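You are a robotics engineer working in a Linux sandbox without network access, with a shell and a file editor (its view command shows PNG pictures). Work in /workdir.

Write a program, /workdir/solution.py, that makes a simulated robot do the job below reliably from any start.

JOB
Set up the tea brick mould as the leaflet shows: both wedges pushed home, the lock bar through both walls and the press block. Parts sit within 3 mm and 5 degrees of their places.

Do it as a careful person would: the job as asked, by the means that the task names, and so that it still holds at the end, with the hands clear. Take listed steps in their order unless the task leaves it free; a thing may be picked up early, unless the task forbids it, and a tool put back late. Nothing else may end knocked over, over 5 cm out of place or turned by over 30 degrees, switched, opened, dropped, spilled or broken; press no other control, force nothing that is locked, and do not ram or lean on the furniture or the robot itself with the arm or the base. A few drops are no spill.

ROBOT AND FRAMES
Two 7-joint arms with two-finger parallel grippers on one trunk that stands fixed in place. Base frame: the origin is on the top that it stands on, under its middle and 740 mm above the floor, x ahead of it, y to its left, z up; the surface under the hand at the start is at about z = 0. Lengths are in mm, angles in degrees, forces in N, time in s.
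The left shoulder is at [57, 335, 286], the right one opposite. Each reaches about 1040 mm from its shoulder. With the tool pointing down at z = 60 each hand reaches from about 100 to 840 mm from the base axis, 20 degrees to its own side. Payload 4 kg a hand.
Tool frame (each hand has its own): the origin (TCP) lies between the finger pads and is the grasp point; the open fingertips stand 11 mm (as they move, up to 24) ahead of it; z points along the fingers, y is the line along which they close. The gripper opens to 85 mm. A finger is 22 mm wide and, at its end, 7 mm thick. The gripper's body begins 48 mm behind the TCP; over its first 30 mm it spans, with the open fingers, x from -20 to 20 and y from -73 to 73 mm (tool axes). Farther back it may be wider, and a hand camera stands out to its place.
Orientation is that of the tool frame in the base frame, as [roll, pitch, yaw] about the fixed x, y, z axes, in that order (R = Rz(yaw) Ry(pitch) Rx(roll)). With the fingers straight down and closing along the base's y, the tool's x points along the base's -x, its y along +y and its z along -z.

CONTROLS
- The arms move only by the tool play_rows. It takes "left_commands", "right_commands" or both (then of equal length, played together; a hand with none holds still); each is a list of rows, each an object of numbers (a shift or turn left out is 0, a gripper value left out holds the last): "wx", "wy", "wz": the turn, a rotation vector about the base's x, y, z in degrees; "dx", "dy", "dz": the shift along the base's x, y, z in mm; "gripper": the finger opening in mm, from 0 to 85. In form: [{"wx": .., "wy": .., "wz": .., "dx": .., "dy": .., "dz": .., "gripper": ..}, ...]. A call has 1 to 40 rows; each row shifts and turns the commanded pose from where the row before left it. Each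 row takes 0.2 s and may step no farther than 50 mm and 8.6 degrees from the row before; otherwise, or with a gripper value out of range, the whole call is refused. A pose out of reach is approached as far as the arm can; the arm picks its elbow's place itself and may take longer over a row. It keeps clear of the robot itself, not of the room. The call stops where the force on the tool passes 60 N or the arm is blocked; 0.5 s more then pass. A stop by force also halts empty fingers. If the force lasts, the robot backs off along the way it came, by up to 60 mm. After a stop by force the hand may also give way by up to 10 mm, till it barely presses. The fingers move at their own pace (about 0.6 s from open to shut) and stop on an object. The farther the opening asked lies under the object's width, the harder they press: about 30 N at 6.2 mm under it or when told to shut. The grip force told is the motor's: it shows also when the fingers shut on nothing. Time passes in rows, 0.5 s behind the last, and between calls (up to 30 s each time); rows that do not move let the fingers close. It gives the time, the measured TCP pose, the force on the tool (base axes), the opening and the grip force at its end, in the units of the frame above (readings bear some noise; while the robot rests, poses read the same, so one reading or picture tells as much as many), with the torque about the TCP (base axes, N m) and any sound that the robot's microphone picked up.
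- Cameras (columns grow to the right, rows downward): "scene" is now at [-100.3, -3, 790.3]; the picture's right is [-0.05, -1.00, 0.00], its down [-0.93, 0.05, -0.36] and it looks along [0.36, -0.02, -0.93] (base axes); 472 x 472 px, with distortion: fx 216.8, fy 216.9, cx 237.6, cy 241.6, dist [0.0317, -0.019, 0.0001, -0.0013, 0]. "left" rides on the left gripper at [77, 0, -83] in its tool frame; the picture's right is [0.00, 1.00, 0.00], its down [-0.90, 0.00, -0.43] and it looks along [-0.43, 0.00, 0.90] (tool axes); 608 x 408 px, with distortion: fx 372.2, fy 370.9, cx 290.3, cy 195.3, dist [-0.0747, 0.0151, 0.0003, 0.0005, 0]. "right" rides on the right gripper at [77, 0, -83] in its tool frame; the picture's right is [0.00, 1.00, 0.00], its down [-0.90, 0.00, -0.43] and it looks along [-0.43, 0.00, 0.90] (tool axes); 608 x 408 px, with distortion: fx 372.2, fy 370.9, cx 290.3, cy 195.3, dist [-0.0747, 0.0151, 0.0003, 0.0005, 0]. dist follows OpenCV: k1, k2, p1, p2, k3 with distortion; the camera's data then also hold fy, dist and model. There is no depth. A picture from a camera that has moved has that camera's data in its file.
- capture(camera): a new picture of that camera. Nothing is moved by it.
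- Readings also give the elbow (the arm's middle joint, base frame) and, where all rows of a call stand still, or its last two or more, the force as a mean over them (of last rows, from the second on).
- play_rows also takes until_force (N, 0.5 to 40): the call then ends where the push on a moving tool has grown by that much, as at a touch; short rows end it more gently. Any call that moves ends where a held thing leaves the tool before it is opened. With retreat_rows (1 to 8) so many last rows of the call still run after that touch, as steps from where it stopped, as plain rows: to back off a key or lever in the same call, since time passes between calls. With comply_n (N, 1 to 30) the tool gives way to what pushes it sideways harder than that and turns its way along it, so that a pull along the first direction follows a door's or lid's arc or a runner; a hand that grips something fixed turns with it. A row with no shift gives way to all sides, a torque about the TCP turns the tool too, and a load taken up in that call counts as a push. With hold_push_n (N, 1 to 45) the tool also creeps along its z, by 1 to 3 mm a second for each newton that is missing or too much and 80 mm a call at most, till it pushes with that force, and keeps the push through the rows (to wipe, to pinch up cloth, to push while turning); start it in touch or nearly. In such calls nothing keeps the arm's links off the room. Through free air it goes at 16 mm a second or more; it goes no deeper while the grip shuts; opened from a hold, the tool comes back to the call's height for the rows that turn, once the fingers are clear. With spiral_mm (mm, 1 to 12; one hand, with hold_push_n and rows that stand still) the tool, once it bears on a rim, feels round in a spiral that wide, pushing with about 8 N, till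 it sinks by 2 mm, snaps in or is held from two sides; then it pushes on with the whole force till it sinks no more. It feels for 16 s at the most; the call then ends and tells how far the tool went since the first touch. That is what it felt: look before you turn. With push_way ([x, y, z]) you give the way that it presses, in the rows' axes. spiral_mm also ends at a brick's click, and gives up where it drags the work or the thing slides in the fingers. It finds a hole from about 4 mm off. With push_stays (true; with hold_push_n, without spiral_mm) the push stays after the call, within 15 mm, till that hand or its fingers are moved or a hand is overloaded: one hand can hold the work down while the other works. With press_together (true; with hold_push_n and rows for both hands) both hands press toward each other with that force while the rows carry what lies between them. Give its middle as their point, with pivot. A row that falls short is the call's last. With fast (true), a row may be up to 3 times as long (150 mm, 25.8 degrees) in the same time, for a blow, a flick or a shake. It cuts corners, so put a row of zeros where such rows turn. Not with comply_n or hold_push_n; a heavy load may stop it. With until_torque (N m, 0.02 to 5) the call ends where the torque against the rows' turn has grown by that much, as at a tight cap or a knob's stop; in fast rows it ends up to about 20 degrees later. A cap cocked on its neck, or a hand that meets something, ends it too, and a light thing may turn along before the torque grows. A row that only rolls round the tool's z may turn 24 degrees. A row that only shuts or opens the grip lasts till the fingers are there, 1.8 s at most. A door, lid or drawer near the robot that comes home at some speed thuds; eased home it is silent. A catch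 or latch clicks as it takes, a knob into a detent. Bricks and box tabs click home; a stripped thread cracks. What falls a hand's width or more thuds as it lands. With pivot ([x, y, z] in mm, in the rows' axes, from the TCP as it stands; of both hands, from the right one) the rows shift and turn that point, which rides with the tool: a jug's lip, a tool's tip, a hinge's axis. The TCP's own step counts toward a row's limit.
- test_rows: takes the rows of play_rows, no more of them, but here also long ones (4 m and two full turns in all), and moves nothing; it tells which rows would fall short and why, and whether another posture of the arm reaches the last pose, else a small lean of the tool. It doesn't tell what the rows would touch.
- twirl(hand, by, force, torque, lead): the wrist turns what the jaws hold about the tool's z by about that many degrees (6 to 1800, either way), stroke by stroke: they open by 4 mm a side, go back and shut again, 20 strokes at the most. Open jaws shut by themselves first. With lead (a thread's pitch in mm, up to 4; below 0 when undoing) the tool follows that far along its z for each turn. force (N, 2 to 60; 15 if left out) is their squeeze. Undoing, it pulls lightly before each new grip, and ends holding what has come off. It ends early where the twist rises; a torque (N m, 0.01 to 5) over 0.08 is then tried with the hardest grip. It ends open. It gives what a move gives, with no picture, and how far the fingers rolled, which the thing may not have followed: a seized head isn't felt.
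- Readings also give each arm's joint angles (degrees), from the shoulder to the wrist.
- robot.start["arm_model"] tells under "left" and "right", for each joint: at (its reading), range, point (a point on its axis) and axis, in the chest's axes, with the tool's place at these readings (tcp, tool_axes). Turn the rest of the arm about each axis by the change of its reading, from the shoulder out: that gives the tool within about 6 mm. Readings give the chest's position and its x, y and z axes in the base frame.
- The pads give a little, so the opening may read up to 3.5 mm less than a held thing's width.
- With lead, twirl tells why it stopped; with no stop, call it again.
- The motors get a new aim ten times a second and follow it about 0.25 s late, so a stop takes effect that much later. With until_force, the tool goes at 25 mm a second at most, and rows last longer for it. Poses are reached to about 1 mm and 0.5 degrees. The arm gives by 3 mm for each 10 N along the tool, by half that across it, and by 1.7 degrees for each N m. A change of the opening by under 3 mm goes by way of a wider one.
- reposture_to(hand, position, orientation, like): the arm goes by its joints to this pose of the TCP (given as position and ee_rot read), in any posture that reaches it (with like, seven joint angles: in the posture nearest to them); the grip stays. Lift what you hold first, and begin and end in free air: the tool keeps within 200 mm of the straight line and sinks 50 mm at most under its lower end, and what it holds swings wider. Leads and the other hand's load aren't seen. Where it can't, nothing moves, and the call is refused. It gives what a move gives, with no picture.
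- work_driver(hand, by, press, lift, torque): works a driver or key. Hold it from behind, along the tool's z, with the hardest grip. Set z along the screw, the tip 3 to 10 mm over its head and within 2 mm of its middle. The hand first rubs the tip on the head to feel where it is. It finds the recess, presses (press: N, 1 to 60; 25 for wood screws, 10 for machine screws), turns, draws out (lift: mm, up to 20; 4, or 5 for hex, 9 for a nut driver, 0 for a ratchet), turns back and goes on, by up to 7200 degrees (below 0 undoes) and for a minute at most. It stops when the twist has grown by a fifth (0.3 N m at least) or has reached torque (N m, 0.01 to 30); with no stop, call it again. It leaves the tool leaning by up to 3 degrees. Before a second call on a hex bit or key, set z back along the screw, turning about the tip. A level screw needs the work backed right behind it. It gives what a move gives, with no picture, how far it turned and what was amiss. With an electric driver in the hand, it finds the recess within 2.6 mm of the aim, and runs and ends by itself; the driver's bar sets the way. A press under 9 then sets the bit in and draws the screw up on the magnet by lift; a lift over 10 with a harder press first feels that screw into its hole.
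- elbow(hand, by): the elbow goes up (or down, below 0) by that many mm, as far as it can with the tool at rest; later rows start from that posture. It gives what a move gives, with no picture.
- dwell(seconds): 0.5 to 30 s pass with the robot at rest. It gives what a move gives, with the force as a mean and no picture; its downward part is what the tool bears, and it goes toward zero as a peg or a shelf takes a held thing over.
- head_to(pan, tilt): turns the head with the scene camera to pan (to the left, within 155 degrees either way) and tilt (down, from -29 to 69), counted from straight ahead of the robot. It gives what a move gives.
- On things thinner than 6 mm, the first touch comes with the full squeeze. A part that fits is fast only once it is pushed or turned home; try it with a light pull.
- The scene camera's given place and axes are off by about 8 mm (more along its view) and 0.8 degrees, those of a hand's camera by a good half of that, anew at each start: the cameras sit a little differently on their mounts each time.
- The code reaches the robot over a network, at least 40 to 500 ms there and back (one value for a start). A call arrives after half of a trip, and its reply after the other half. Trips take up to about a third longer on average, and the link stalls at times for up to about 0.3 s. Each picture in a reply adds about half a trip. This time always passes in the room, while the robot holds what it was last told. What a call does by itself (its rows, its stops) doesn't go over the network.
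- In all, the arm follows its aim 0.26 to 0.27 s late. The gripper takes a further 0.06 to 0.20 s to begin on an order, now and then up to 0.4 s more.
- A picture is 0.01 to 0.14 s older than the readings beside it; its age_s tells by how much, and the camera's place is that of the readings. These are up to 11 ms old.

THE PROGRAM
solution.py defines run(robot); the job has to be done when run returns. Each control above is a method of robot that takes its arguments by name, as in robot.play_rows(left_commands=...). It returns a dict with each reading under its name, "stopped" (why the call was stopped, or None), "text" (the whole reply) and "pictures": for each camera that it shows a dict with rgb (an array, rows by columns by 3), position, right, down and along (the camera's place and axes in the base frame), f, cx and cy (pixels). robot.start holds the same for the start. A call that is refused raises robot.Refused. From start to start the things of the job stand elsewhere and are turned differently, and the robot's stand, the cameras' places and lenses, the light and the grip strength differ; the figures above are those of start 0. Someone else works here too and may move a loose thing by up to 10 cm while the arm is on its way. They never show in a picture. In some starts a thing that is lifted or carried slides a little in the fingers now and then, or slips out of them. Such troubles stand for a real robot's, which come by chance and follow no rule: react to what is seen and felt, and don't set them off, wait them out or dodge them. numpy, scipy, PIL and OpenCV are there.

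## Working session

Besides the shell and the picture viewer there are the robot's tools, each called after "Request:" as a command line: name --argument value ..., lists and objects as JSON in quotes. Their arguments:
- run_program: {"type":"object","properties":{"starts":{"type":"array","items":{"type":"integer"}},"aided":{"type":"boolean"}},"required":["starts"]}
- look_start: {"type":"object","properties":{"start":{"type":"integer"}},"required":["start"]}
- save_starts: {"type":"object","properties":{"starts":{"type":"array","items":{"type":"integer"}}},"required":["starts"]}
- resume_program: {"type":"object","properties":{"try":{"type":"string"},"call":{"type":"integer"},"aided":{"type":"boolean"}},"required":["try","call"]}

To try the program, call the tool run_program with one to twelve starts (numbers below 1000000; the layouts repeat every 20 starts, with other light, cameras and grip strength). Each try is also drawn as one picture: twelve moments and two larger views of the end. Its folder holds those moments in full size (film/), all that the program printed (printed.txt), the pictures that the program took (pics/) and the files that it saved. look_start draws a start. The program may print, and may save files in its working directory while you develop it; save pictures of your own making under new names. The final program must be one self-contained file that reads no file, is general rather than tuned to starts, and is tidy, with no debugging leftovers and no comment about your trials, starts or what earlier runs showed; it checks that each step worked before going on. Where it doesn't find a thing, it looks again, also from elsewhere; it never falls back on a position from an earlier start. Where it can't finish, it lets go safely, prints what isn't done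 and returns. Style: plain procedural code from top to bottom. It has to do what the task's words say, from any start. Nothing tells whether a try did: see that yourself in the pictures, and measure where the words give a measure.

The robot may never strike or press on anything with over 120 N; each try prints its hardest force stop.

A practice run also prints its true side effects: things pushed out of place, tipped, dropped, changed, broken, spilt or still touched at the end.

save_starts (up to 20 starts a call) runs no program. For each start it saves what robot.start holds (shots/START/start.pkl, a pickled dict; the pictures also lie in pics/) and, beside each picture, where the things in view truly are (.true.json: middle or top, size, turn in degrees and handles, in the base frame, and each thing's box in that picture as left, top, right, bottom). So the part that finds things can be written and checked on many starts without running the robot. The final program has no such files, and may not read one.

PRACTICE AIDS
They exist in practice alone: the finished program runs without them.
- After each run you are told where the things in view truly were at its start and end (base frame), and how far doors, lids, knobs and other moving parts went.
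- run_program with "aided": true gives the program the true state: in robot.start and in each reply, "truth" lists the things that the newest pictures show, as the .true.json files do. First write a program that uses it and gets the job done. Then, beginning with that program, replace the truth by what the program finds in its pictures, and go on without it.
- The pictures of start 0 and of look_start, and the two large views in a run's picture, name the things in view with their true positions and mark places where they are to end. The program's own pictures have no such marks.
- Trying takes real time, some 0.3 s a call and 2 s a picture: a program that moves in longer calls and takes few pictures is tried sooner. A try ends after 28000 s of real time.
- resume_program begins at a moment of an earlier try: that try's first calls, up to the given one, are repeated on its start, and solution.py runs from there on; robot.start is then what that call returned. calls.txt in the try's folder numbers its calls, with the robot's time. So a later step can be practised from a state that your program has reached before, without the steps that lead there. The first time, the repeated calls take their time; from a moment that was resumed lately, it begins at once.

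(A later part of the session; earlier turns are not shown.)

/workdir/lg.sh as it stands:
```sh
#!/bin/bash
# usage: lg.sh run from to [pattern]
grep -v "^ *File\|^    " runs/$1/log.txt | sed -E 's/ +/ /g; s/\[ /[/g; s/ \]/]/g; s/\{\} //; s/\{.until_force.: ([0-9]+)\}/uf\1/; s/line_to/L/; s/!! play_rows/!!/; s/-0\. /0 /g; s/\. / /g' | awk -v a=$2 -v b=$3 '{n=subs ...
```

Request:
run_program --starts '[29,33,34,35,36,37,38,39,44]' --aided true

```text
start 29: the program ran to its end; ended at 763 s after 288 calls; force stops 0; side effects: none; picture: runs/021_start29/film.png
truly, at the start (base frame, mm): iron mould bed middle [330.0, 9.0, 19.0], turned -174.0 degrees; brass pattern plate middle [295.0, 237.0, 6.0], turned 56.0 degrees; long mould wall middle [412.0, 198.0, 36.0], turned -80.0 degrees; short mould wall middle [187.0, 159.0, 18.0], turned -155.0 degrees; dark wedge middle [356.0, 333.0, 19.0], turned 62.0 degrees; long mould wall middle [394.0, -160.0, 36.0], turned -76.0 degrees; short mould wall middle [414.0, -295.0, 18.0], turned 119.0 degrees; dark wedge middle [233.0, -260.0, 19.0], turned 19.0 degrees; press block middle [153.0, 30.0, 31.0], turned 56.0 degrees; steel lock bar middle [293.0, -162.0, 5.0], turned -71.0 degrees; brick mould leaflet middle [575.0, 37.0, 133.0], turned -85.0 degrees; flask collar middle [350.0, -485.0, 15.0], turned -90.0 degrees
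truly, at the end (base frame, mm): iron mould bed middle [330.0, 9.0, 19.0], turned -174.0 degrees; long mould wall middle [327.0, 44.0, 46.0], turned 6.0 degrees; short mould wall middle [283.0, 5.0, 36.0], turned 6.0 degrees; dark wedge middle [336.0, -41.0, 37.0], turned -174.0 degrees; long mould wall middle [334.0, -25.0, 46.0], turned -174.0 degrees; short mould wall middle [378.0, 14.0, 36.0], turned -174.0 degrees; dark wedge middle [325.0, 60.0, 37.0], turned 6.0 degrees; press block middle [331.0, 9.0, 71.0], turned 5.0 degrees; steel lock bar middle [330.0, 9.0, 66.0], turned -174.0 degrees; glass flask middle [295.0, -700.0, 60.0], turned -90.0 degrees; leaf basket middle [360.0, -830.0, 27.0], turned -90.0 degrees; tea flask leaflet middle [539.0, -700.0, 133.0], turned -90.0 degrees; grip sleeve middle [255.0, -565.0, 28.0], turned -90.0 degrees; bamboo flask cap middle [375.0, -585.0, 17.0], turned -90.0 degrees
Setback: the fingers did not close on the press block
The mould is set up.

start 33: the program ran to its end; ended at 649 s after 268 calls; force stops 0; side effects: none; picture: runs/021_start33/film.png
truly, at the start (base frame, mm): iron mould bed middle [316.0, -16.0, 19.0], turned -94.0 degrees; brass pattern plate middle [161.0, 42.0, 6.0], turned -102.0 degrees; long mould wall middle [371.0, 259.0, 36.0], turned -90.0 degrees; short mould wall middle [435.0, 145.0, 18.0], turned 126.0 degrees; dark wedge middle [314.0, 222.0, 19.0], turned -176.0 degrees; long mould wall middle [389.0, -192.0, 36.0], turned -83.0 degrees; short mould wall middle [153.0, -103.0, 18.0], turned -73.0 degrees; dark wedge middle [336.0, -196.0, 19.0], turned -26.0 degrees; press block middle [244.0, -296.0, 31.0], turned -93.0 degrees; steel lock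 bar middle [436.0, 11.0, 5.0], turned -8.0 degrees; brick mould leaflet middle [565.0, -113.0, 133.0], turned -89.0 degrees; flask collar middle [350.0, -485.0, 15.0], turned -90.0 degrees
truly, at the end (base frame, mm): iron mould bed middle [316.0, -16.0, 19.0], turned -94.0 degrees; long mould wall middle [281.0, -14.0, 46.0], turned 86.0 degrees; short mould wall middle [319.0, 31.0, 36.0], turned -94.0 degrees; dark wedge middle [265.0, -13.0, 37.0], turned 86.0 degrees; long mould wall middle [350.0, -19.0, 46.0], turned -94.0 degrees; short mould wall middle [313.0, -65.0, 36.0], turned -94.0 degrees; dark wedge middle [366.0, -20.0, 37.0], turned -94.0 degrees; press block middle [316.0, -17.0, 71.0], turned -94.0 degrees; steel lock bar middle [315.0, -16.0, 66.0], turned 86.0 degrees; glass flask middle [295.0, -700.0, 60.0], turned -90.0 degrees; tea tin middle [290.0, 790.0, 34.0], turned 90.0 degrees; leaf basket middle [360.0, -830.0, 27.0], turned -90.0 degrees; tea flask leaflet middle [539.0, -700.0, 133.0], turned -90.0 degrees; grip sleeve middle [255.0, -565.0, 28.0], turned -90.0 degrees; bamboo flask cap middle [375.0, -585.0, 17.0], turned -90.0 degrees
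The mould is set up.

start 34: the program ran to its end; ended at 651 s after 269 calls; force stops 0; side effects: none; picture: runs/021_start34/film.png
truly, at the start (base frame, mm): iron mould bed middle [298.0, -104.0, 19.0], turned -82.0 degrees; brass pattern plate middle [318.0, 53.0, 6.0], turned -12.0 degrees; long mould wall middle [415.0, 92.0, 36.0], turned -77.0 degrees; short mould wall middle [463.0, -20.0, 18.0], turned -154.0 degrees; dark wedge middle [326.0, 235.0, 19.0], turned 83.0 degrees; long mould wall middle [455.0, -295.0, 36.0], turned -75.0 degrees; short mould wall middle [223.0, -267.0, 18.0], turned 42.0 degrees; dark wedge middle [366.0, -308.0, 19.0], turned -87.0 degrees; press block middle [110.0, -185.0, 31.0], turned -60.0 degrees; steel lock bar middle [204.0, 199.0, 5.0], turned 137.0 degrees; brick mould leaflet middle [600.0, -119.0, 133.0], turned -90.0 degrees; flask collar middle [350.0, -585.0, 15.0], turned -90.0 degrees
truly, at the end (base frame, mm): iron mould bed middle [298.0, -104.0, 19.0], turned -82.0 degrees; long mould wall middle [332.0, -99.0, 46.0], turned -82.0 degrees; short mould wall middle [305.0, -151.0, 36.0], turned 97.0 degrees; dark wedge middle [249.0, -110.0, 37.0], turned 98.0 degrees; long mould wall middle [264.0, -108.0, 46.0], turned 98.0 degrees; short mould wall middle [292.0, -55.0, 36.0], turned 97.0 degrees; dark wedge middle [348.0, -97.0, 37.0], turned -82.0 degrees; press block middle [298.0, -103.0, 71.0], turned -83.0 degrees; steel lock bar middle [298.0, -103.0, 66.0], turned 98.0 degrees; tea tin lid middle [290.0, 690.0, 81.0], turned 90.0 degrees; glass flask middle [295.0, -800.0, 60.0], turned -90.0 degrees; tea tin middle [290.0, 690.0, 34.0], turned 90.0 degrees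; grip sleeve middle [255.0, -665.0, 28.0], turned -90.0 degrees; bamboo flask cap middle [375.0, -685.0, 17.0], turned -90.0 degrees; tea flask leaflet middle [539.0, -800.0, 133.0], turned -90.0 degrees; flask collar middle [350.0, -585.0, 15.0], turned -90.0 degrees
The mould is set up.

start 35: the program ran to its end; ended at 733 s after 294 calls; force stops 0; side effects: none; picture: runs/021_start35/film.png
truly, at the start (base frame, mm): iron mould bed middle [278.0, -22.0, 19.0], turned -96.0 degrees; brass pattern plate middle [166.0, 233.0, 6.0], turned 122.0 degrees; long mould wall middle [342.0, 152.0, 36.0], turned -99.0 degrees; short mould wall middle [265.0, 214.0, 18.0], turned 143.0 degrees; dark wedge middle [322.0, 256.0, 19.0], turned -104.0 degrees; long mould wall middle [347.0, -278.0, 36.0], turned -93.0 degrees; short mould wall middle [399.0, -336.0, 18.0], turned 136.0 degrees; dark wedge middle [290.0, -345.0, 19.0], turned -146.0 degrees; press block middle [273.0, -218.0, 31.0], turned -67.0 degrees; steel lock bar middle [117.0, -46.0, 5.0], turned 176.0 degrees; brick mould leaflet middle [538.0, -47.0, 133.0], turned -92.0 degrees; flask collar middle [300.0, -535.0, 15.0], turned -90.0 degrees
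truly, at the end (base frame, mm): iron mould bed middle [278.0, -22.0, 19.0], turned -96.0 degrees; long mould wall middle [313.0, -25.0, 46.0], turned -96.0 degrees; short mould wall middle [274.0, -70.0, 36.0], turned 84.0 degrees; dark wedge middle [328.0, -27.0, 37.0], turned -96.0 degrees; long mould wall middle [244.0, -18.0, 46.0], turned 84.0 degrees; short mould wall middle [283.0, 26.0, 36.0], turned -96.0 degrees; dark wedge middle [228.0, -17.0, 37.0], turned 84.0 degrees; press block middle [278.0, -22.0, 71.0], turned 84.0 degrees; steel lock bar middle [277.0, -21.0, 66.0], turned -95.0 degrees; glass flask middle [245.0, -750.0, 60.0], turned -90.0 degrees; tea flask leaflet middle [489.0, -750.0, 133.0], turned -90.0 degrees; tea tin middle [240.0, 740.0, 34.0], turned 90.0 degrees; leaf basket middle [310.0, -880.0, 27.0], turned -90.0 degrees; bamboo flask cap middle [325.0, -635.0, 17.0], turned -90.0 degrees; grip sleeve middle [205.0, -615.0, 28.0], turned -90.0 degrees; flask collar middle [300.0, -535.0, 15.0], turned -90.0 degrees
Setback: the fingers did not close on the plate
The mould is set up.

start 36: the program ran to its end; ended at 722 s after 271 calls; force stops 0; side effects: none; picture: runs/021_start36/film.png
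truly, at the start (base frame, mm): iron mould bed middle [301.0, -14.0, 19.0], turned -92.0 degrees; brass pattern plate middle [250.0, 133.0, 6.0], turned -18.0 degrees; long mould wall middle [455.0, 157.0, 36.0], turned -87.0 degrees; short mould wall middle [112.0, -44.0, 18.0], turned 78.0 degrees; dark wedge middle [159.0, 250.0, 19.0], turned -73.0 degrees; long mould wall middle [399.0, -285.0, 36.0], turned -87.0 degrees; short mould wall middle [434.0, -65.0, 18.0], turned 70.0 degrees; dark wedge middle [151.0, -172.0, 19.0], turned -147.0 degrees; press block middle [201.0, -324.0, 31.0], turned 15.0 degrees; steel lock bar middle [268.0, -232.0, 5.0], turned 81.0 degrees; brick mould leaflet middle [600.0, -53.0, 133.0], turned -92.0 degrees; flask collar middle [350.0, -535.0, 15.0], turned -90.0 degrees
truly, at the end (base frame, mm): iron mould bed middle [301.0, -14.0, 19.0], turned -92.0 degrees; long mould wall middle [267.0, -13.0, 46.0], turned 88.0 degrees; short mould wall middle [300.0, -62.0, 36.0], turned -93.0 degrees; long mould wall middle [336.0, -15.0, 46.0], turned -92.0 degrees; short mould wall middle [304.0, 35.0, 36.0], turned 88.0 degrees; dark wedge middle [251.0, -13.0, 37.0], turned 88.0 degrees; press block middle [301.0, -14.0, 71.0], turned 88.0 degrees; steel lock bar middle [301.0, -14.0, 66.0], turned -92.0 degrees; tea tin lid middle [290.0, 740.0, 81.0], turned 90.0 degrees; glass flask middle [295.0, -750.0, 60.0], turned -90.0 degrees; tea tin middle [290.0, 740.0, 34.0], turned 90.0 degrees; tea flask leaflet middle [539.0, -750.0, 133.0], turned -90.0 degrees; leaf basket middle [360.0, -880.0, 27.0], turned -90.0 degrees; grip sleeve middle [255.0, -615.0, 28.0], turned -90.0 degrees; bamboo flask cap middle [375.0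, -635.0, 17.0], turned -90.0 degrees; flask collar middle [350.0, -535.0, 15.0], turned -90.0 degrees
The mould is set up.

start 37: the program ran to its end; ended at 813 s after 308 calls; force stops 0; side effects: none; picture: runs/021_start37/film.png
truly, at the start (base frame, mm): iron mould bed middle [184.0, 8.0, 19.0], turned -168.0 degrees; brass pattern plate middle [310.0, 160.0, 6.0], turned 78.0 degrees; long mould wall middle [422.0, 224.0, 36.0], turned -90.0 degrees; short mould wall middle [442.0, 334.0, 18.0], turned 113.0 degrees; dark wedge middle [182.0, 197.0, 19.0], turned -54.0 degrees; long mould wall middle [384.0, -180.0, 36.0], turned -84.0 degrees; short mould wall middle [111.0, -209.0, 18.0], turned -162.0 degrees; dark wedge middle [156.0, -315.0, 19.0], turned 106.0 degrees; press block middle [248.0, -182.0, 31.0], turned 9.0 degrees; steel lock bar middle [374.0, -55.0, 5.0], turned 113.0 degrees; brick mould leaflet middle [561.0, -72.0, 133.0], turned -87.0 degrees; flask collar middle [350.0, -485.0, 15.0], turned -90.0 degrees; bamboo flask cap middle [375.0, -585.0, 17.0], turned -90.0 degrees
truly, at the end (base frame, mm): iron mould bed middle [184.0, 8.0, 19.0], turned -168.0 degrees; long mould wall middle [177.0, 42.0, 46.0], turned 12.0 degrees; short mould wall middle [232.0, 18.0, 36.0], turned 12.0 degrees; dark wedge middle [194.0, -42.0, 37.0], turned -168.0 degrees; long mould wall middle [191.0, -26.0, 46.0], turned -168.0 degrees; short mould wall middle [137.0, -2.0, 36.0], turned 12.0 degrees; dark wedge middle [174.0, 57.0, 37.0], turned 12.0 degrees; press block middle [184.0, 8.0, 71.0], turned 12.0 degrees; steel lock bar middle [184.0, 8.0, 66.0], turned 11.0 degrees; glass flask middle [295.0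, -700.0, 60.0], turned -90.0 degrees; tea tin middle [290.0, 790.0, 34.0], turned 90.0 degrees; leaf basket middle [360.0, -830.0, 27.0], turned -90.0 degrees; tea flask leaflet middle [539.0, -700.0, 133.0], turned -90.0 degrees; grip sleeve middle [255.0, -565.0, 28.0], turned -90.0 degrees; bamboo flask cap middle [375.0, -585.0, 17.0], turned -90.0 degrees
Setback: the left hand did not arrive
Setback: the left hand did not arrive
The mould is set up.

start 38: the program ran to its end; ended at 748 s after 293 calls; force stops 0; side effects: none; picture: runs/021_start38/film.png
truly, at the start (base frame, mm): iron mould bed middle [273.0, 47.0, 19.0], turned -173.0 degrees; brass pattern plate middle [250.0, 261.0, 6.0], turned -175.0 degrees; long mould wall middle [392.0, 206.0, 36.0], turned -93.0 degrees; short mould wall middle [76.0, 107.0, 18.0], turned -145.0 degrees; dark wedge middle [327.0, 330.0, 19.0], turned -26.0 degrees; long mould wall middle [273.0, -126.0, 36.0], turned -66.0 degrees; short mould wall middle [167.0, -180.0, 18.0], turned -179.0 degrees; dark wedge middle [370.0, -102.0, 19.0], turned 108.0 degrees; press block middle [81.0, -241.0, 31.0], turned -178.0 degrees; steel lock bar middle [243.0, 190.0, 5.0], turned -95.0 degrees; brick mould leaflet middle [544.0, 65.0, 133.0], turned -88.0 degrees; flask collar middle [300.0, -435.0, 15.0], turned -90.0 degrees
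truly, at the end (base frame, mm): iron mould bed middle [273.0, 47.0, 19.0], turned -173.0 degrees; long mould wall middle [277.0, 13.0, 46.0], turned -173.0 degrees; short mould wall middle [226.0, 41.0, 36.0], turned -173.0 degrees; dark wedge middle [279.0, -2.0, 37.0], turned -173.0 degrees; long mould wall middle [269.0, 81.0, 46.0], turned 7.0 degrees; short mould wall middle [321.0, 53.0, 36.0], turned -173.0 degrees; dark wedge middle [267.0, 97.0, 37.0], turned 7.0 degrees; press block middle [274.0, 47.0, 71.0], turned -173.0 degrees; steel lock bar middle [274.0, 48.0, 66.0], turned -173.0 degrees; leaf basket middle [310.0, -780.0, 27.0], turned -90.0 degrees; glass flask middle [245.0, -650.0, 60.0], turned -90.0 degrees; tea flask leaflet middle [489.0, -650.0, 133.0], turned -90.0 degrees; bamboo flask cap middle [325.0, -535.0, 17.0], turned -90.0 degrees; grip sleeve middle [205.0, -515.0, 28.0], turned -90.0 degrees
Setback: the wedge slipped out of the fingers
The mould is set up.

start 39: the program ran to its end; ended at 809 s after 293 calls; force stops 0; side effects: none; picture: runs/021_start39/film.png
truly, at the start (base frame, mm): iron mould bed middle [202.0, -32.0, 19.0], turned 151.0 degrees; brass pattern plate middle [137.0, 239.0, 6.0], turned 165.0 degrees; long mould wall middle [344.0, 142.0, 36.0], turned -87.0 degrees; short mould wall middle [334.0, 348.0, 18.0], turned 135.0 degrees; dark wedge middle [139.0, 147.0, 19.0], turned -37.0 degrees; long mould wall middle [385.0, -159.0, 36.0], turned -95.0 degrees; short mould wall middle [270.0, -337.0, 18.0], turned -147.0 degrees; dark wedge middle [554.0, -162.0, 19.0], turned -174.0 degrees; press block middle [196.0, -223.0, 31.0], turned 101.0 degrees; steel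 lock bar middle [298.0, 153.0, 5.0], turned -2.0 degrees; brick mould leaflet middle [487.0, 142.0, 133.0], turned -89.0 degrees; flask collar middle [300.0, -485.0, 15.0], turned -90.0 degrees; bamboo flask cap middle [325.0, -585.0, 17.0], turned -90.0 degrees; grip sleeve middle [205.0, -565.0, 28.0], turned -90.0 degrees
truly, at the end (base frame, mm): iron mould bed middle [202.0, -32.0, 19.0], turned 151.0 degrees; long mould wall middle [219.0, -2.0, 46.0], turned -29.0 degrees; short mould wall middle [160.0, -9.0, 36.0], turned 150.0 degrees; dark wedge middle [178.0, -76.0, 37.0], turned 151.0 degrees; long mould wall middle [185.0, -62.0, 46.0], turned 151.0 degrees; short mould wall middle [244.0, -56.0, 36.0], turned 151.0 degrees; dark wedge middle [227.0, 12.0, 37.0], turned -29.0 degrees; press block middle [202.0, -33.0, 71.0], turned -29.0 degrees; steel lock bar middle [202.0, -33.0, 66.0], turned -30.0 degrees; glass flask middle [245.0, -700.0, 60.0], turned -90.0 degrees; tea flask leaflet middle [489.0, -700.0, 133.0], turned -90.0 degrees; leaf basket middle [310.0, -830.0, 27.0], turned -90.0 degrees; bamboo flask cap middle [325.0, -585.0, 17.0], turned -90.0 degrees; grip sleeve middle [205.0, -565.0, 28.0], turned -90.0 degrees
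The mould is set up.

start 44: the program ran to its end; ended at 787 s after 292 calls; force stops 0; side effects: none; picture: runs/021_start44/film.png
truly, at the start (base frame, mm): iron mould bed middle [271.0, 20.0, 19.0], turned 179.0 degrees; brass pattern plate middle [101.0, 115.0, 6.0], turned -120.0 degrees; long mould wall middle [382.0, 209.0, 36.0], turned -97.0 degrees; short mould wall middle [315.0, 276.0, 18.0], turned -129.0 degrees; dark wedge middle [429.0, 38.0, 19.0], turned 99.0 degrees; long mould wall middle [371.0, -163.0, 36.0], turned -112.0 degrees; short mould wall middle [95.0, -19.0, 18.0], turned 161.0 degrees; dark wedge middle [285.0, -144.0, 19.0], turned 146.0 degrees; press block middle [194.0, -261.0, 31.0], turned -82.0 degrees; steel lock bar middle [475.0, -251.0, 5.0], turned 159.0 degrees; brick mould leaflet middle [580.0, 55.0, 133.0], turned -83.0 degrees; flask collar middle [350.0, -485.0, 15.0], turned -90.0 degrees
truly, at the end (base frame, mm): iron mould bed middle [271.0, 20.0, 19.0], turned 179.0 degrees; long mould wall middle [272.0, 54.0, 46.0], turned -1.0 degrees; short mould wall middle [223.0, 20.0, 36.0], turned -1.0 degrees; dark wedge middle [272.0, 70.0, 37.0], turned -1.0 degrees; long mould wall middle [270.0, -15.0, 46.0], turned 179.0 degrees; short mould wall middle [319.0, 18.0, 36.0], turned 178.0 degrees; dark wedge middle [270.0, -31.0, 37.0], turned 179.0 degrees; press block middle [271.0, 19.0, 71.0], turned -1.0 degrees; steel lock bar middle [271.0, 20.0, 66.0], turned 178.0 degrees; glass flask middle [295.0, -700.0, 60.0], turned -90.0 degrees; tea tin middle [290.0, 790.0, 34.0], turned 90.0 degrees; leaf basket middle [360.0, -830.0, 27.0], turned -90.0 degrees; tea flask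 leaflet middle [539.0, -700.0, 133.0], turned -90.0 degrees; grip sleeve middle [255.0, -565.0, 28.0], turned -90.0 degrees; bamboo flask cap middle [375.0, -585.0, 17.0], turned -90.0 degrees
The mould is set up.
```

View /workdir/runs/021_start36/film.png

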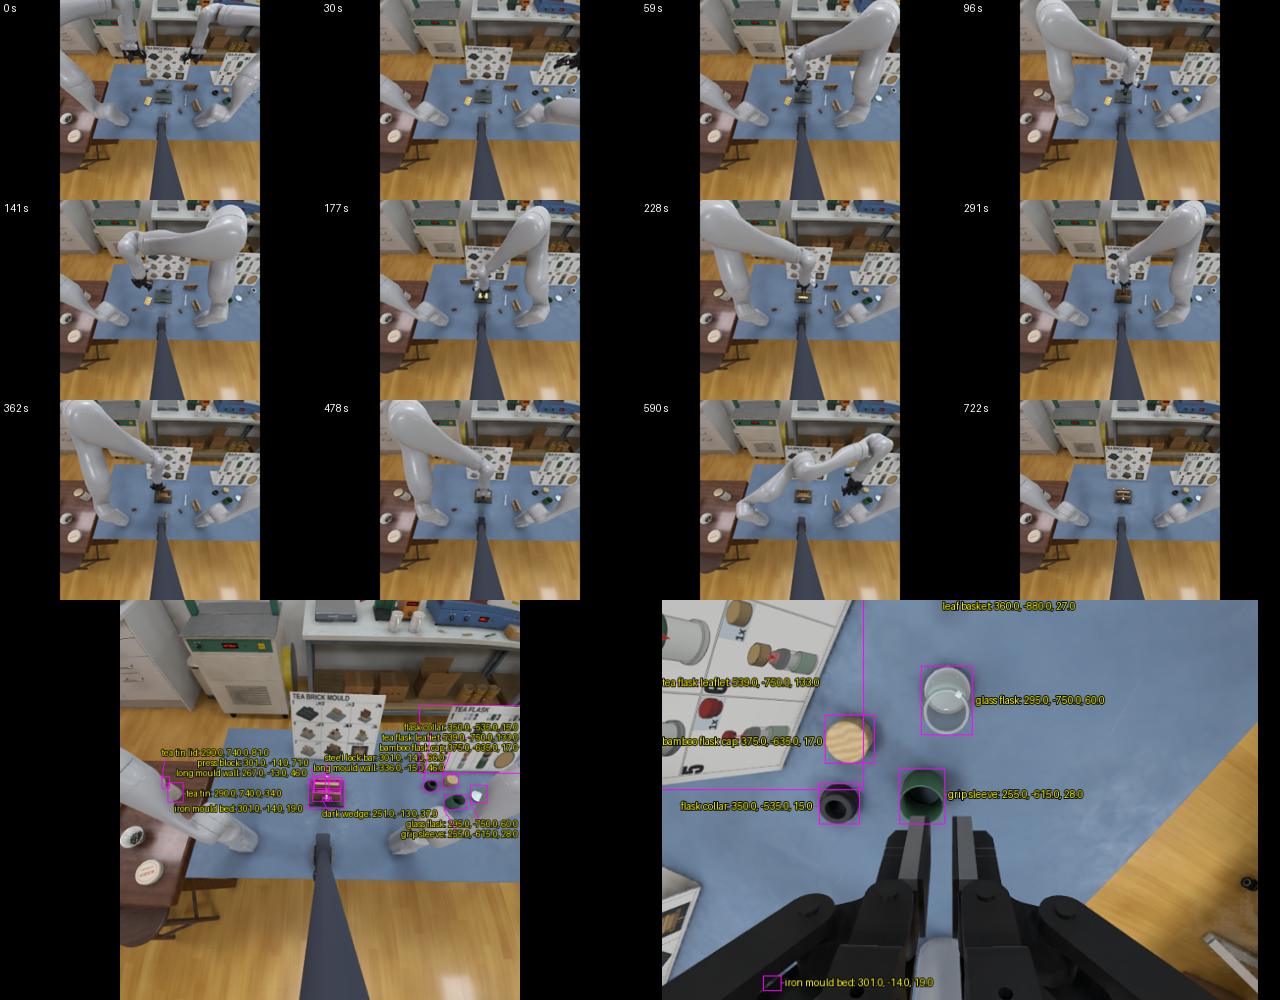

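```bash
cd /workdir && for s in 29 35 37 38; do echo "== $s"; W=230 ./lg.sh 021_start$s 0 999 | grep -B7 -A2 "SETBACK" | head -40; done; grep -h "real time" runs/021*/log.txt
```

```text
== 29
[208 554s] set_fingers 29.7 -> 30.1 grip 0.0 F [0.0, -1.0, -0.1]
[209 556s] travel left [152.3 30.1 140.5 180 0 -124.4] dq 3
[210 556s] fit_either_way press block 0.91 [152.7 30.1 -0.2 0 0 55.6]
[211 558s] L (5,) uf6 err [0.9 -0.2 -0.1 0 0.4 -0.2] F [-0.8, 0.5, 0.7] op 30.1
[212 562s] L (5,) uf6 err [0.1 -0.6 0 0 0.4 -0.2] F [-0.2, 0.6, -0.2] op 30.1
[213 563s] L (5,) uf6 err [0.8 0.1 -0.6 0.1 0.1 -0.] F [-0.2, 0.6, -0.3] op 30.1
[214 565s] set_fingers 0.0 -> 0.0 grip 26.4 F [0.2, 0.6, -0.2]
[214 565s] pick SETBACK the fingers did not close on the press block
[215 566s] set_fingers 7.0 -> 7.9 grip 0.1 F [0.2, 0.7, -0.6]
[216 570s] L (5,) uf12 err [-0.7 0.5 -0.1 0 0 0.1] F [0.0, -0.5, -1.1] op 7.9
== 35
[37 134s] L () err [0.5 0.4 -0.3 -0.1 -0.3 0.4] F [-0.6, -0.2, 0.0] op 68.2
[37 134s] travel right [165.8 233.5 102.6 -180 0 -58.] dq 0
[38 134s] fit_either_way plate 0.92 [166.1 233 -0.2 0 0 121.8]
[39 136s] L (5,) uf6 err [-0.7 -0.6 -0.4 -0.2 -0.2 0.1] F [0.1, -0.2, 0.2] op 68.2
[40 140s] L (5,) uf6 err [0 -0.2 0.7 -0.2 0.2 0.1] F [0.1, 0.5, 0.2] op 68.2
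[41 141s] L (5,) uf6 err [0.2 0.3 -0.1 -0.2 0.2 0.1] F [-0.5, -0.1, 0.1] op 68.2
[42 143s] set_fingers 0.0 -> 0.0 grip 22.9 F [-0.2, 0.3, 0.7]
[42 143s] pick SETBACK the fingers did not close on the plate
[43 144s] set_fingers 7.0 -> 7.9 grip 0.0 F [-1.1, -0.3, -0.6]
[44 148s] L (5,) uf12 err [-0.5 -1.1 0.5 0 0 0.] F [-0.5, -0.8, 0.0] op 7.9
== 37
[185 476s] next_carry ==== wedge left grip [0 5.8 42.7 180 10 -90.] roll 0 cost 5.6 seat 14
[186 481s] L () err [-1.6 0.9 -0.8 0 0 0.] F [-0.3, -0.2, 0.4] op 0.3
[187 489s] travel right [300 -760 380 180 0 -60.] dq 1
[188 491s] set_fingers 55.8 -> 56.1 grip 0.0 F [-1.0, -0.3, -1.0]
[191 500s] L () err [1.9 -0.2 0.8 0 0 0.1] F [0.5, 0.1, 0.7] op 56.1
[192 500s] !! None [-0.5, 0.4, 0.3] ['left hand out of reach, approached as far as the arm can: row 2 (row 2: the arm would meet the other arm; short by 18.0 mm and 0.0 degrees)']
[192 502s] L () err [-1 -0.5 104.2 0 0 0.1] F [-0.5, 0.4, 0.3] op 56.1
[192 502s] travel SETBACK the left hand did not arrive
[192 502s] pick SETBACK the left hand did not arrive
[193 503s] set_fingers 7.3 -> 8.1 grip 0.0 F [-0.2, -0.5, -0.7]
[194 507s] L (5,) uf12 err [-0.1 -0.1 0 0 0 0.] F [0.3, 0.0, -0.4] op 8.1
--
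[207 546s] look_again 
[207 546s] next_carry ==== wedge left grip [0 5.8 42.7 180 10 -90.] roll 0 cost 7.6 seat 14
[208 558s] travel right [300 -760 380 180 0 -60.] dq 0
[209 560s] set_fingers 55.8 -> 56.2 grip 0.1 F [-0.6, 0.2, -0.1]
[212 570s] L () err [-0.1 0.6 -0.1 0.2 -0.2 0.] F [-0.1, -0.5, -0.6] op 56.2
[213 570s] !! None [-0.4, -0.8, 0.3] ['left hand out of reach, approached as far as the arm can: row 2 (row 2: the arm would meet the other arm; short by 12.0 mm and 0.0 degrees)']
[213 571s] L () err [0.6 0.3 99.2 0.2 -0.2 0.] F [-0.4, -0.8, 0.3] op 56.2
[213 571s] travel SETBACK the left hand did not arrive
[213 571s] pick SETBACK the left hand did not arrive
[214 573s] L () err [0.5 0.4 0.3 -0.1 0.5 0.] F [-0.1, 0.5, -0.5] op 56.2
[215 574s] set_fingers 85.0 -> 84.9 grip 0.0 F [-0.9, 0.3, 0.0]
== 38
[184 471s] travel left [336.8 350.1 123.2 -180 10 64.6] dq 2
[185 471s] fit_either_way wedge 0.93 [327 329.6 -0.2 0 0 -25.3]
[186 473s] L (5,) uf6 err [-0.4 -0.9 0.4 0.3 0 0.] F [0.2, -0.3, -0.4] op 55.6
[187 477s] L (5,) uf6 err [-0.7 -0.2 -0.6 0.3 0 0.] F [-0.6, 0.3, 0.4] op 55.6
[188 478s] L (5,) uf6 err [-0.3 0.5 -0.6 0.3 0 0.] F [0.0, 0.0, -0.2] op 55.6
[189 480s] set_fingers 0.0 -> 40.2 grip 35.7 F [-0.4, -0.2, 0.7]
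[190 480s] !! stopped in row 11 (left hand): the held thing left the tool; the commanded pose is now the measured one [0.2, 0.2, -0.2] []
[190 483s] L SETBACK the wedge slipped out of the fingers
[190 483s] pick SETBACK the wedge slipped out of the fingers
[191 485s] set_fingers 7.0 -> 7.8 grip 0.1 F [0.6, -0.2, 0.2]
[192 489s] L (5,) uf12 err [0 0.7 0.3 0.1 0 -0.] F [-0.5, 0.7, 0.2] op 7.8
[288 762s] real time 965.6870121955872 cpu 54.915835201
[268 649s] real time 877.8085067272186 cpu 44.222957172
[269 651s] real time 894.735523223877 cpu 39.223643023
[294 733s] real time 905.978452205658 cpu 57.362744788
[271 722s] real time 920.8293199539185 cpu 43.122750589
[308 813s] real time 1078.744154214859 cpu 68.085299554
[293 748s] real time 950.0481970310211 cpu 52.296949221
[293 809s] real time 1032.4651668071747 cpu 47.596509534
[292 787s] real time 1040.587476015091 cpu 53.341597664
```

```bash
cd /workdir && cat > /tmp/q.py <<'E'
exec(open('/workdir/dev/data.py').read())
D=pickle.load(open('/workdir/runs/021_start36/views.pkl','rb'))
for v in D['views'][-3:]:
    print(v['n'],[(t['name'],t['centre']) for t in v['truth'] if 'wedge' in t['name']])
D=pickle.load(open('/workdir/runs/021_start37/views.pkl','rb'))
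print(sorted(D['states']))
E
python /tmp/q.py; W=250 ./lg.sh 021_start37 185 245 | head -70; sed -n '186,194p;210,214p' runs/021_start37/calls.txt | cut -c1-250
```

```text
252 [('dark wedge', [351.0, -16.0, 37.0]), ('dark wedge', [251.0, -13.0, 37.0])]
258 [('dark wedge', [351.0, -16.0, 37.0]), ('dark wedge', [251.0, -13.0, 37.0])]
266 [('dark wedge', [351.0, -16.0, 37.0]), ('dark wedge', [251.0, -13.0, 37.0])]
[31, 56, 79, 99, 125, 152, 185, 207, 225, 256, 281]
[185 476s] check_mould 0.89 bed [184.1 7.9 11.7] sh[0.1 -0.2 0 0 -0.1 -1.2] sh[0.2 0.5 0 -0.1 0 -0.6]
[185 476s] carry True
[185 476s] next_carry ==== wedge left grip [0 5.8 42.7 180 10 -90.] roll 0 cost 5.6 seat 14
[186 481s] L () err [-1.6 0.9 -0.8 0 0 0.] F [-0.3, -0.2, 0.4] op 0.3
[187 489s] travel right [300 -760 380 180 0 -60.] dq 1
[188 491s] set_fingers 55.8 -> 56.1 grip 0.0 F [-1.0, -0.3, -1.0]
[191 500s] L () err [1.9 -0.2 0.8 0 0 0.1] F [0.5, 0.1, 0.7] op 56.1
[192 500s] !! None [-0.5, 0.4, 0.3] ['left hand out of reach, approached as far as the arm can: row 2 (row 2: the arm would meet the other arm; short by 18.0 mm and 0.0 degrees)']
[192 502s] L () err [-1 -0.5 104.2 0 0 0.1] F [-0.5, 0.4, 0.3] op 56.1
[192 502s] travel SETBACK the left hand did not arrive
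[192 502s] pick SETBACK the left hand did not arrive
[193 503s] set_fingers 7.3 -> 8.1 grip 0.0 F [-0.2, -0.5, -0.7]
[194 507s] L (5,) uf12 err [-0.1 -0.1 0 0 0 0.] F [0.3, 0.0, -0.4] op 8.1
[195 508s] L () err [-0.1 0.3 -0.2 0 0 0.] F [0.0, 0.2, -0.6] op 56.1
[196 510s] set_fingers 85.0 -> 85.1 grip 0.0 F [0.4, 0.5, 0.6]
[197 512s] L () err [1 3 -1.4 0 0 0.] F [0.0, -0.3, -0.9] op 85.1
[198 521s] travel left [286.1 450 415.7 180 -20 0.] dq 2
[200 527s] travel left [286.1 150 415.7 180 -20 0.] dq 1
[202 534s] travel left [300 760 380 180 0 60.] dq 0
[203 536s] set_fingers 85.0 -> 85.2 grip 0.1 F [0.0, 0.0, -0.2]
[204 539s] travel right [286.1 -450 415.7 180 -20 0.] dq 2
[206 546s] travel right [286.1 -150 415.7 180 -20 0.] dq 1
[207 546s] find_mould True [184.1 7.4 -0.2 0 0 11.8]
[207 546s] look_again 
[207 546s] next_carry ==== wedge left grip [0 5.8 42.7 180 10 -90.] roll 0 cost 7.6 seat 14
[208 558s] travel right [300 -760 380 180 0 -60.] dq 0
[209 560s] set_fingers 55.8 -> 56.2 grip 0.1 F [-0.6, 0.2, -0.1]
[212 570s] L () err [-0.1 0.6 -0.1 0.2 -0.2 0.] F [-0.1, -0.5, -0.6] op 56.2
[213 570s] !! None [-0.4, -0.8, 0.3] ['left hand out of reach, approached as far as the arm can: row 2 (row 2: the arm would meet the other arm; short by 12.0 mm and 0.0 degrees)']
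[213 571s] L () err [0.6 0.3 99.2 0.2 -0.2 0.] F [-0.4, -0.8, 0.3] op 56.2
[213 571s] travel SETBACK the left hand did not arrive
[213 571s] pick SETBACK the left hand did not arrive
[214 573s] L () err [0.5 0.4 0.3 -0.1 0.5 0.] F [-0.1, 0.5, -0.5] op 56.2
[215 574s] set_fingers 85.0 -> 84.9 grip 0.0 F [-0.9, 0.3, 0.0]
[216 576s] L () err [1.6 0.5 -0.6 -0.2 -0.1 0.4] F [-0.5, 0.0, 0.5] op 84.9
[217 585s] travel left [286.1 450 415.7 180 -20 0.] dq 2
[219 591s] travel left [286.1 150 415.7 180 -20 0.] dq 0
[221 598s] travel left [300 760 380 180 0 60.] dq 2
[222 601s] travel right [286.1 -450 415.7 180 -20 0.] dq 2
[224 607s] travel right [286.1 -150 415.7 180 -20 0.] dq 0
[225 607s] find_mould True [184.2 7.5 -0.2 0 0 12.]
[225 607s] look_again 
[225 607s] next_carry ==== wedge left grip [0 6.9 45.3 180 25 -90.] roll 0 cost 8.7 seat 14
[226 623s] travel right [300 -760 380 180 0 -60.] dq 1
[227 625s] set_fingers 55.8 -> 56.1 grip 0.0 F [-0.3, 0.0, 0.5]
[230 635s] L () err [-0.8 -1.5 0.1 0 0.1 0.3] F [0.3, -0.3, 0.4] op 56.1
[230 635s] travel left [181.4 -308.2 115.8 180 25 16.] dq 1
[231 635s] fit_either_way wedge 0.77 [155.7 -315.8 -0.2 0 0 108.]
[232 637s] L (5,) uf6 err [0.8 1.5 0.2 0.1 0.1 -0.1] F [0.5, -0.8, -0.7] op 56.1
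[233 641s] L (5,) uf6 err [-0.4 1.4 -1.3 0.1 0.1 -0.1] F [0.2, -0.1, 0.0] op 56.1
[234 642s] L (5,) uf6 err [0.4 1.5 0.3 0.1 0.1 -0.1] F [0.0, 0.2, -0.5] op 56.1
[235 644s] set_fingers 0.0 -> 39.9 grip 27.6 F [-0.7, -0.1, -0.2]
[236 647s] L (5,) uf12 err [-1.2 0.6 -2 0 0 0.] F [-0.6, -0.3, -1.5] op 39.9
[236 647s] pick True
[237 650s] L () err [0.6 1 0.9 0 0 0.1] F [-0.5, -0.2, -0.6] op 39.9
[238 653s] L () err [0.1 0.3 1.1 0 0 0.1] F [-0.3, 0.6, -0.1] op 39.9
[240 660s] L () err [0.3 1.4 -1 -0.3 0.3 0.1] F [1.0, -0.4, 0.1] op 39.9
[240 660s] travel left [172.1 64.7 141.3 180 25 -78.] dq 4
[241 660s] check_load 0.71 in_hand [24.8 0.5 38.9 154.9 0 -90.]
[241 660s] check_mould 0.72 bed [183.8 7.4 11.7] sh[0.4 0.7 0 -0.1 0 -0.6] we[0.1 0.5 0 0 0 0.]
[242 662s] L (4,) uf5 err [0.2 0.4 -1 0.2 0.2 0.3] F [-0.2, -0.1, 0.2] op 39.9
[243 666s] L (4,) uf5 err [0.4 -0.8 0.8 0.2 0.2 -0.1] F [0.3, 0.1, -0.1] op 39.9
[244 666s] check_load 0.77 in_hand [24.6 0.5 39.2 155.7 0 -89.9]
[244 666s] check_mould 0.83 bed [183.9 7.4 11.8] sh[0.6 0.7 0 -0.1 0.1 -0.4] we[0.1 0.5 0 0 0 0.]
[245 668s] L (1,) uf4 err [-1 -0.2 -0.2 -0.1 0 -0.2] F [1.0, 0.0, -1.1] op 39.9
186 481.1 s play_rows
187 488.9 s reposture_to
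188 490.8 s play_rows
189 494.6 s reposture_to
190 498.3 s reposture_to
191 500.4 s play_rows
192 501.5 s play_rows
193 503.0 s play_rows
194 507.0 s play_rows
210 564.3 s reposture_to
211 568.0 s reposture_to
212 570.1 s play_rows
213 571.1 s play_rows
214 572.7 s play_rows
```

```bash
cd /workdir && cat dev/slips.py && python dev/slips.py 0; cat dev/t4.py; cat dev/show.py
```

```text
import sys,re,glob
# for each slip: time since the fingers closed, the control in which it was noticed, and how the part was found again
for f in sorted(sum((glob.glob(f'/workdir/runs/{r}*/log.txt') for r in sys.argv[1:]),[])):
    L=open(f).read().split('\n'); closed=None; seen=-1
    for i,l in enumerate(L):
        m=re.match(r'\[(\d+) (\d+)s\] (\w+) (.*)',l)
        if not m: continue
        if m[3]=='set_fingers' and m[4].startswith('0.0'): closed=int(m[2]),int(m[1])
        if m[3]=='fit_either_way': last=m[4]
        if 'slipped' in l and int(m[1])!=seen:
            seen=int(m[1]); kind=re.search('the (.*) slipped',l)[1]
            j=next((j for j in range(i,len(L)) if '] look_again' in L[j] and 'SETBACK' not in L[j]),len(L))
            got=[x.strip()[len(kind):] for x in L[j+1:j+10] if x.startswith('      '+kind)]
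            print(re.sub(' +',' ',f"{f.split('/')[-2][4:]} {kind} +{int(m[2])-closed[0]}s +{int(m[1])-closed[1]} {m[3]} from {last[len(kind)+5:]} -> {got}").replace('-0. ','0 ').replace('. ',' '))
start1 plate +11s +4 travel from [135.9 92 -0.2 0 0 -2.3] -> [' [177.9 82.3 -0.2 0 0 114.5] 0.91']
start1 wedge +8s +4 travel from [ 196.5 -102.6 -0.2 0 0 -26.1] -> [' [169.1 -85.2 2.8 -82.5 0 -36.9] 0.85', ' [ 200.1 208.7 -0.2 0 0 -136.3] 0.75']
start1 press block +8s +4 travel from [ 137.6 -199.3 -0.2 0 0 16.4] -> []
start9 press block +8s +4 travel from [152.3 30.3 -0.2 0 0 55.5] -> [' [191.3 -6.4 -0.2 0 0 77.5] 0.78']
start9 lock bar +8s +3 line_to from [ 292.6 -162.4 -0.2 0 0 19.1] -> []
start9 lock bar +3s +1 line_to from [ 292.3 -161.5 -0.2 0 0 19 ] -> [' [ 288.5 -157.2 -0.2 0 0 0.5] 0.90']
start26 long wall +7s +3 travel from [ 414.8 -238.8 -0.2 0 0 -120.7] -> [' [ 422.2 -207.5 -0.2 0 0 -125 ] 0.83', ' [408.3 163.3 -0.2 0 0 -64.4] 0.83']
start26 short wall +9s +4 travel from [ 324.2 -358.2 -0.2 0 0 1.2] -> [' [ 433.6 -215 -0.2 0 0 60.5] 0.90']
start26 wedge +8s +3 travel from [324.8 228.7 -0.2 0 0 -89.1] -> [' [328.6 220.1 2.8 -82.5 0 -83.4] 0.85', ' [ 95.3 -236.5 -0.2 0 0 -172 ] 0.79']
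start28 long wall +5s +2 line_to from [361.9 132.3 -0.2 0 0 -61.1] -> [' [ 366.7 -154.1 -0.2 0 0 -103.4] 0.79', ' [366.3 129.2 -0.2 0 0 -61.9] 0.72']
start28 wedge +8s +3 travel from [382.1 217.8 -0.2 0 0 -0.5] -> [' [389.8 169.9 2.8 -82.5 0 -25.8] 0.83']
start38 wedge +3s +1 line_to from [327 329.6 -0.2 0 0 -25.3] -> [' [326.5 330.1 -0.2 0 0 -25.8] 0.86']
exec(open('/workdir/dev/data.py').read())
F=pickle.load(open('dev/survey_fit.pkl','rb'))
for n in map(int,sys.argv[1:]):
    views,_,t=survey_data(n); STATE['mount'],things=F[n]
    map_table(views); STATE['things']=things; things[0]['parts']=[]; assert things[0]['kind']=='bed'
    line=''; t0=time.time()
    for kind in ORDER:
        line+=' '+kind[:2]+':'
        while True:
            try: p=next_carry(kind)
            except Setback as e:
                line+='NONE'; x=[x for x in things if x['kind']==kind and is_loose(x)][0]; g=seats_for(kind)[0]; x.update(pose=g['pose'],seat=g['seat']); things[0]['parts'].append(x); break
            x=p['thing']; g=p['grip']; a=taking_pose(x['pose'],p); b=way_in(kind,p['goal'],g)[0]
            r=route(p['hand'],raised(a,45),b,p['width'],dict(thing=x,in_hand=inv(g)))
            r0=route(p['hand'],parking_pose(p['hand']),backed(a,HOVER),min(85,p['width']+16))
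            line+=f"{p['hand'][0]}{p['cost']:.0f}t{np.degrees(np.arccos(-g[2,2])):.0f}"+(' NOROUTE' if r is None else f'h{max(q[0][2,3] for q in r):.0f}/{len(r)}'+(f"R{p['roll']}" if p['roll'] else ''))+(' NOROUTE0' if r0 is None else '')
            x['pose']=p['goal']['pose']
            if 'seat' in p['goal']: x['seat']=p['goal']['seat']; things[0]['parts'].append(x); break
            line+='>'
    print(n,round(time.time()-t0),line,flush=True)
exec(open('/workdir/dev/data.py').read())
# usage: show.py run n n n ... ; env K scale, O=0 no overlay
import os
D=pickle.load(open(f'runs/{sys.argv[1]}/views.pkl','rb'))
V={v['n']:v for v in D['views']}
ims=[]; k=float(os.environ.get('K',1))
for n in map(int,sys.argv[2:]):
    v=V[min(V,key=lambda m:abs(m-n))]
    STATE['mount']=dict(v.get('mount') or D['state']['mount'])
    view=make_view(v['pic'],v['hand'],v['tool'],v['opening'])
    view['image']=255*(v['pic']['rgb']/255.)**float(os.environ.get('G',0.8))
    im=np.ascontiguousarray(draw(view,v.get('things',[]) if os.environ.get('O','1')=='1' else [],k=k))
    cv2.putText(im,str(v['n']),(5,20),0,0.6,(0,255,255),2); ims.append(im)
c=int(os.environ.get('C',2))
while len(ims)%c: ims.append(ims[0]*0)
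cv2.imwrite('/tmp/a.png',np.vstack([np.hstack(ims[i:i+c]) for i in range(0,len(ims),c)]))
```

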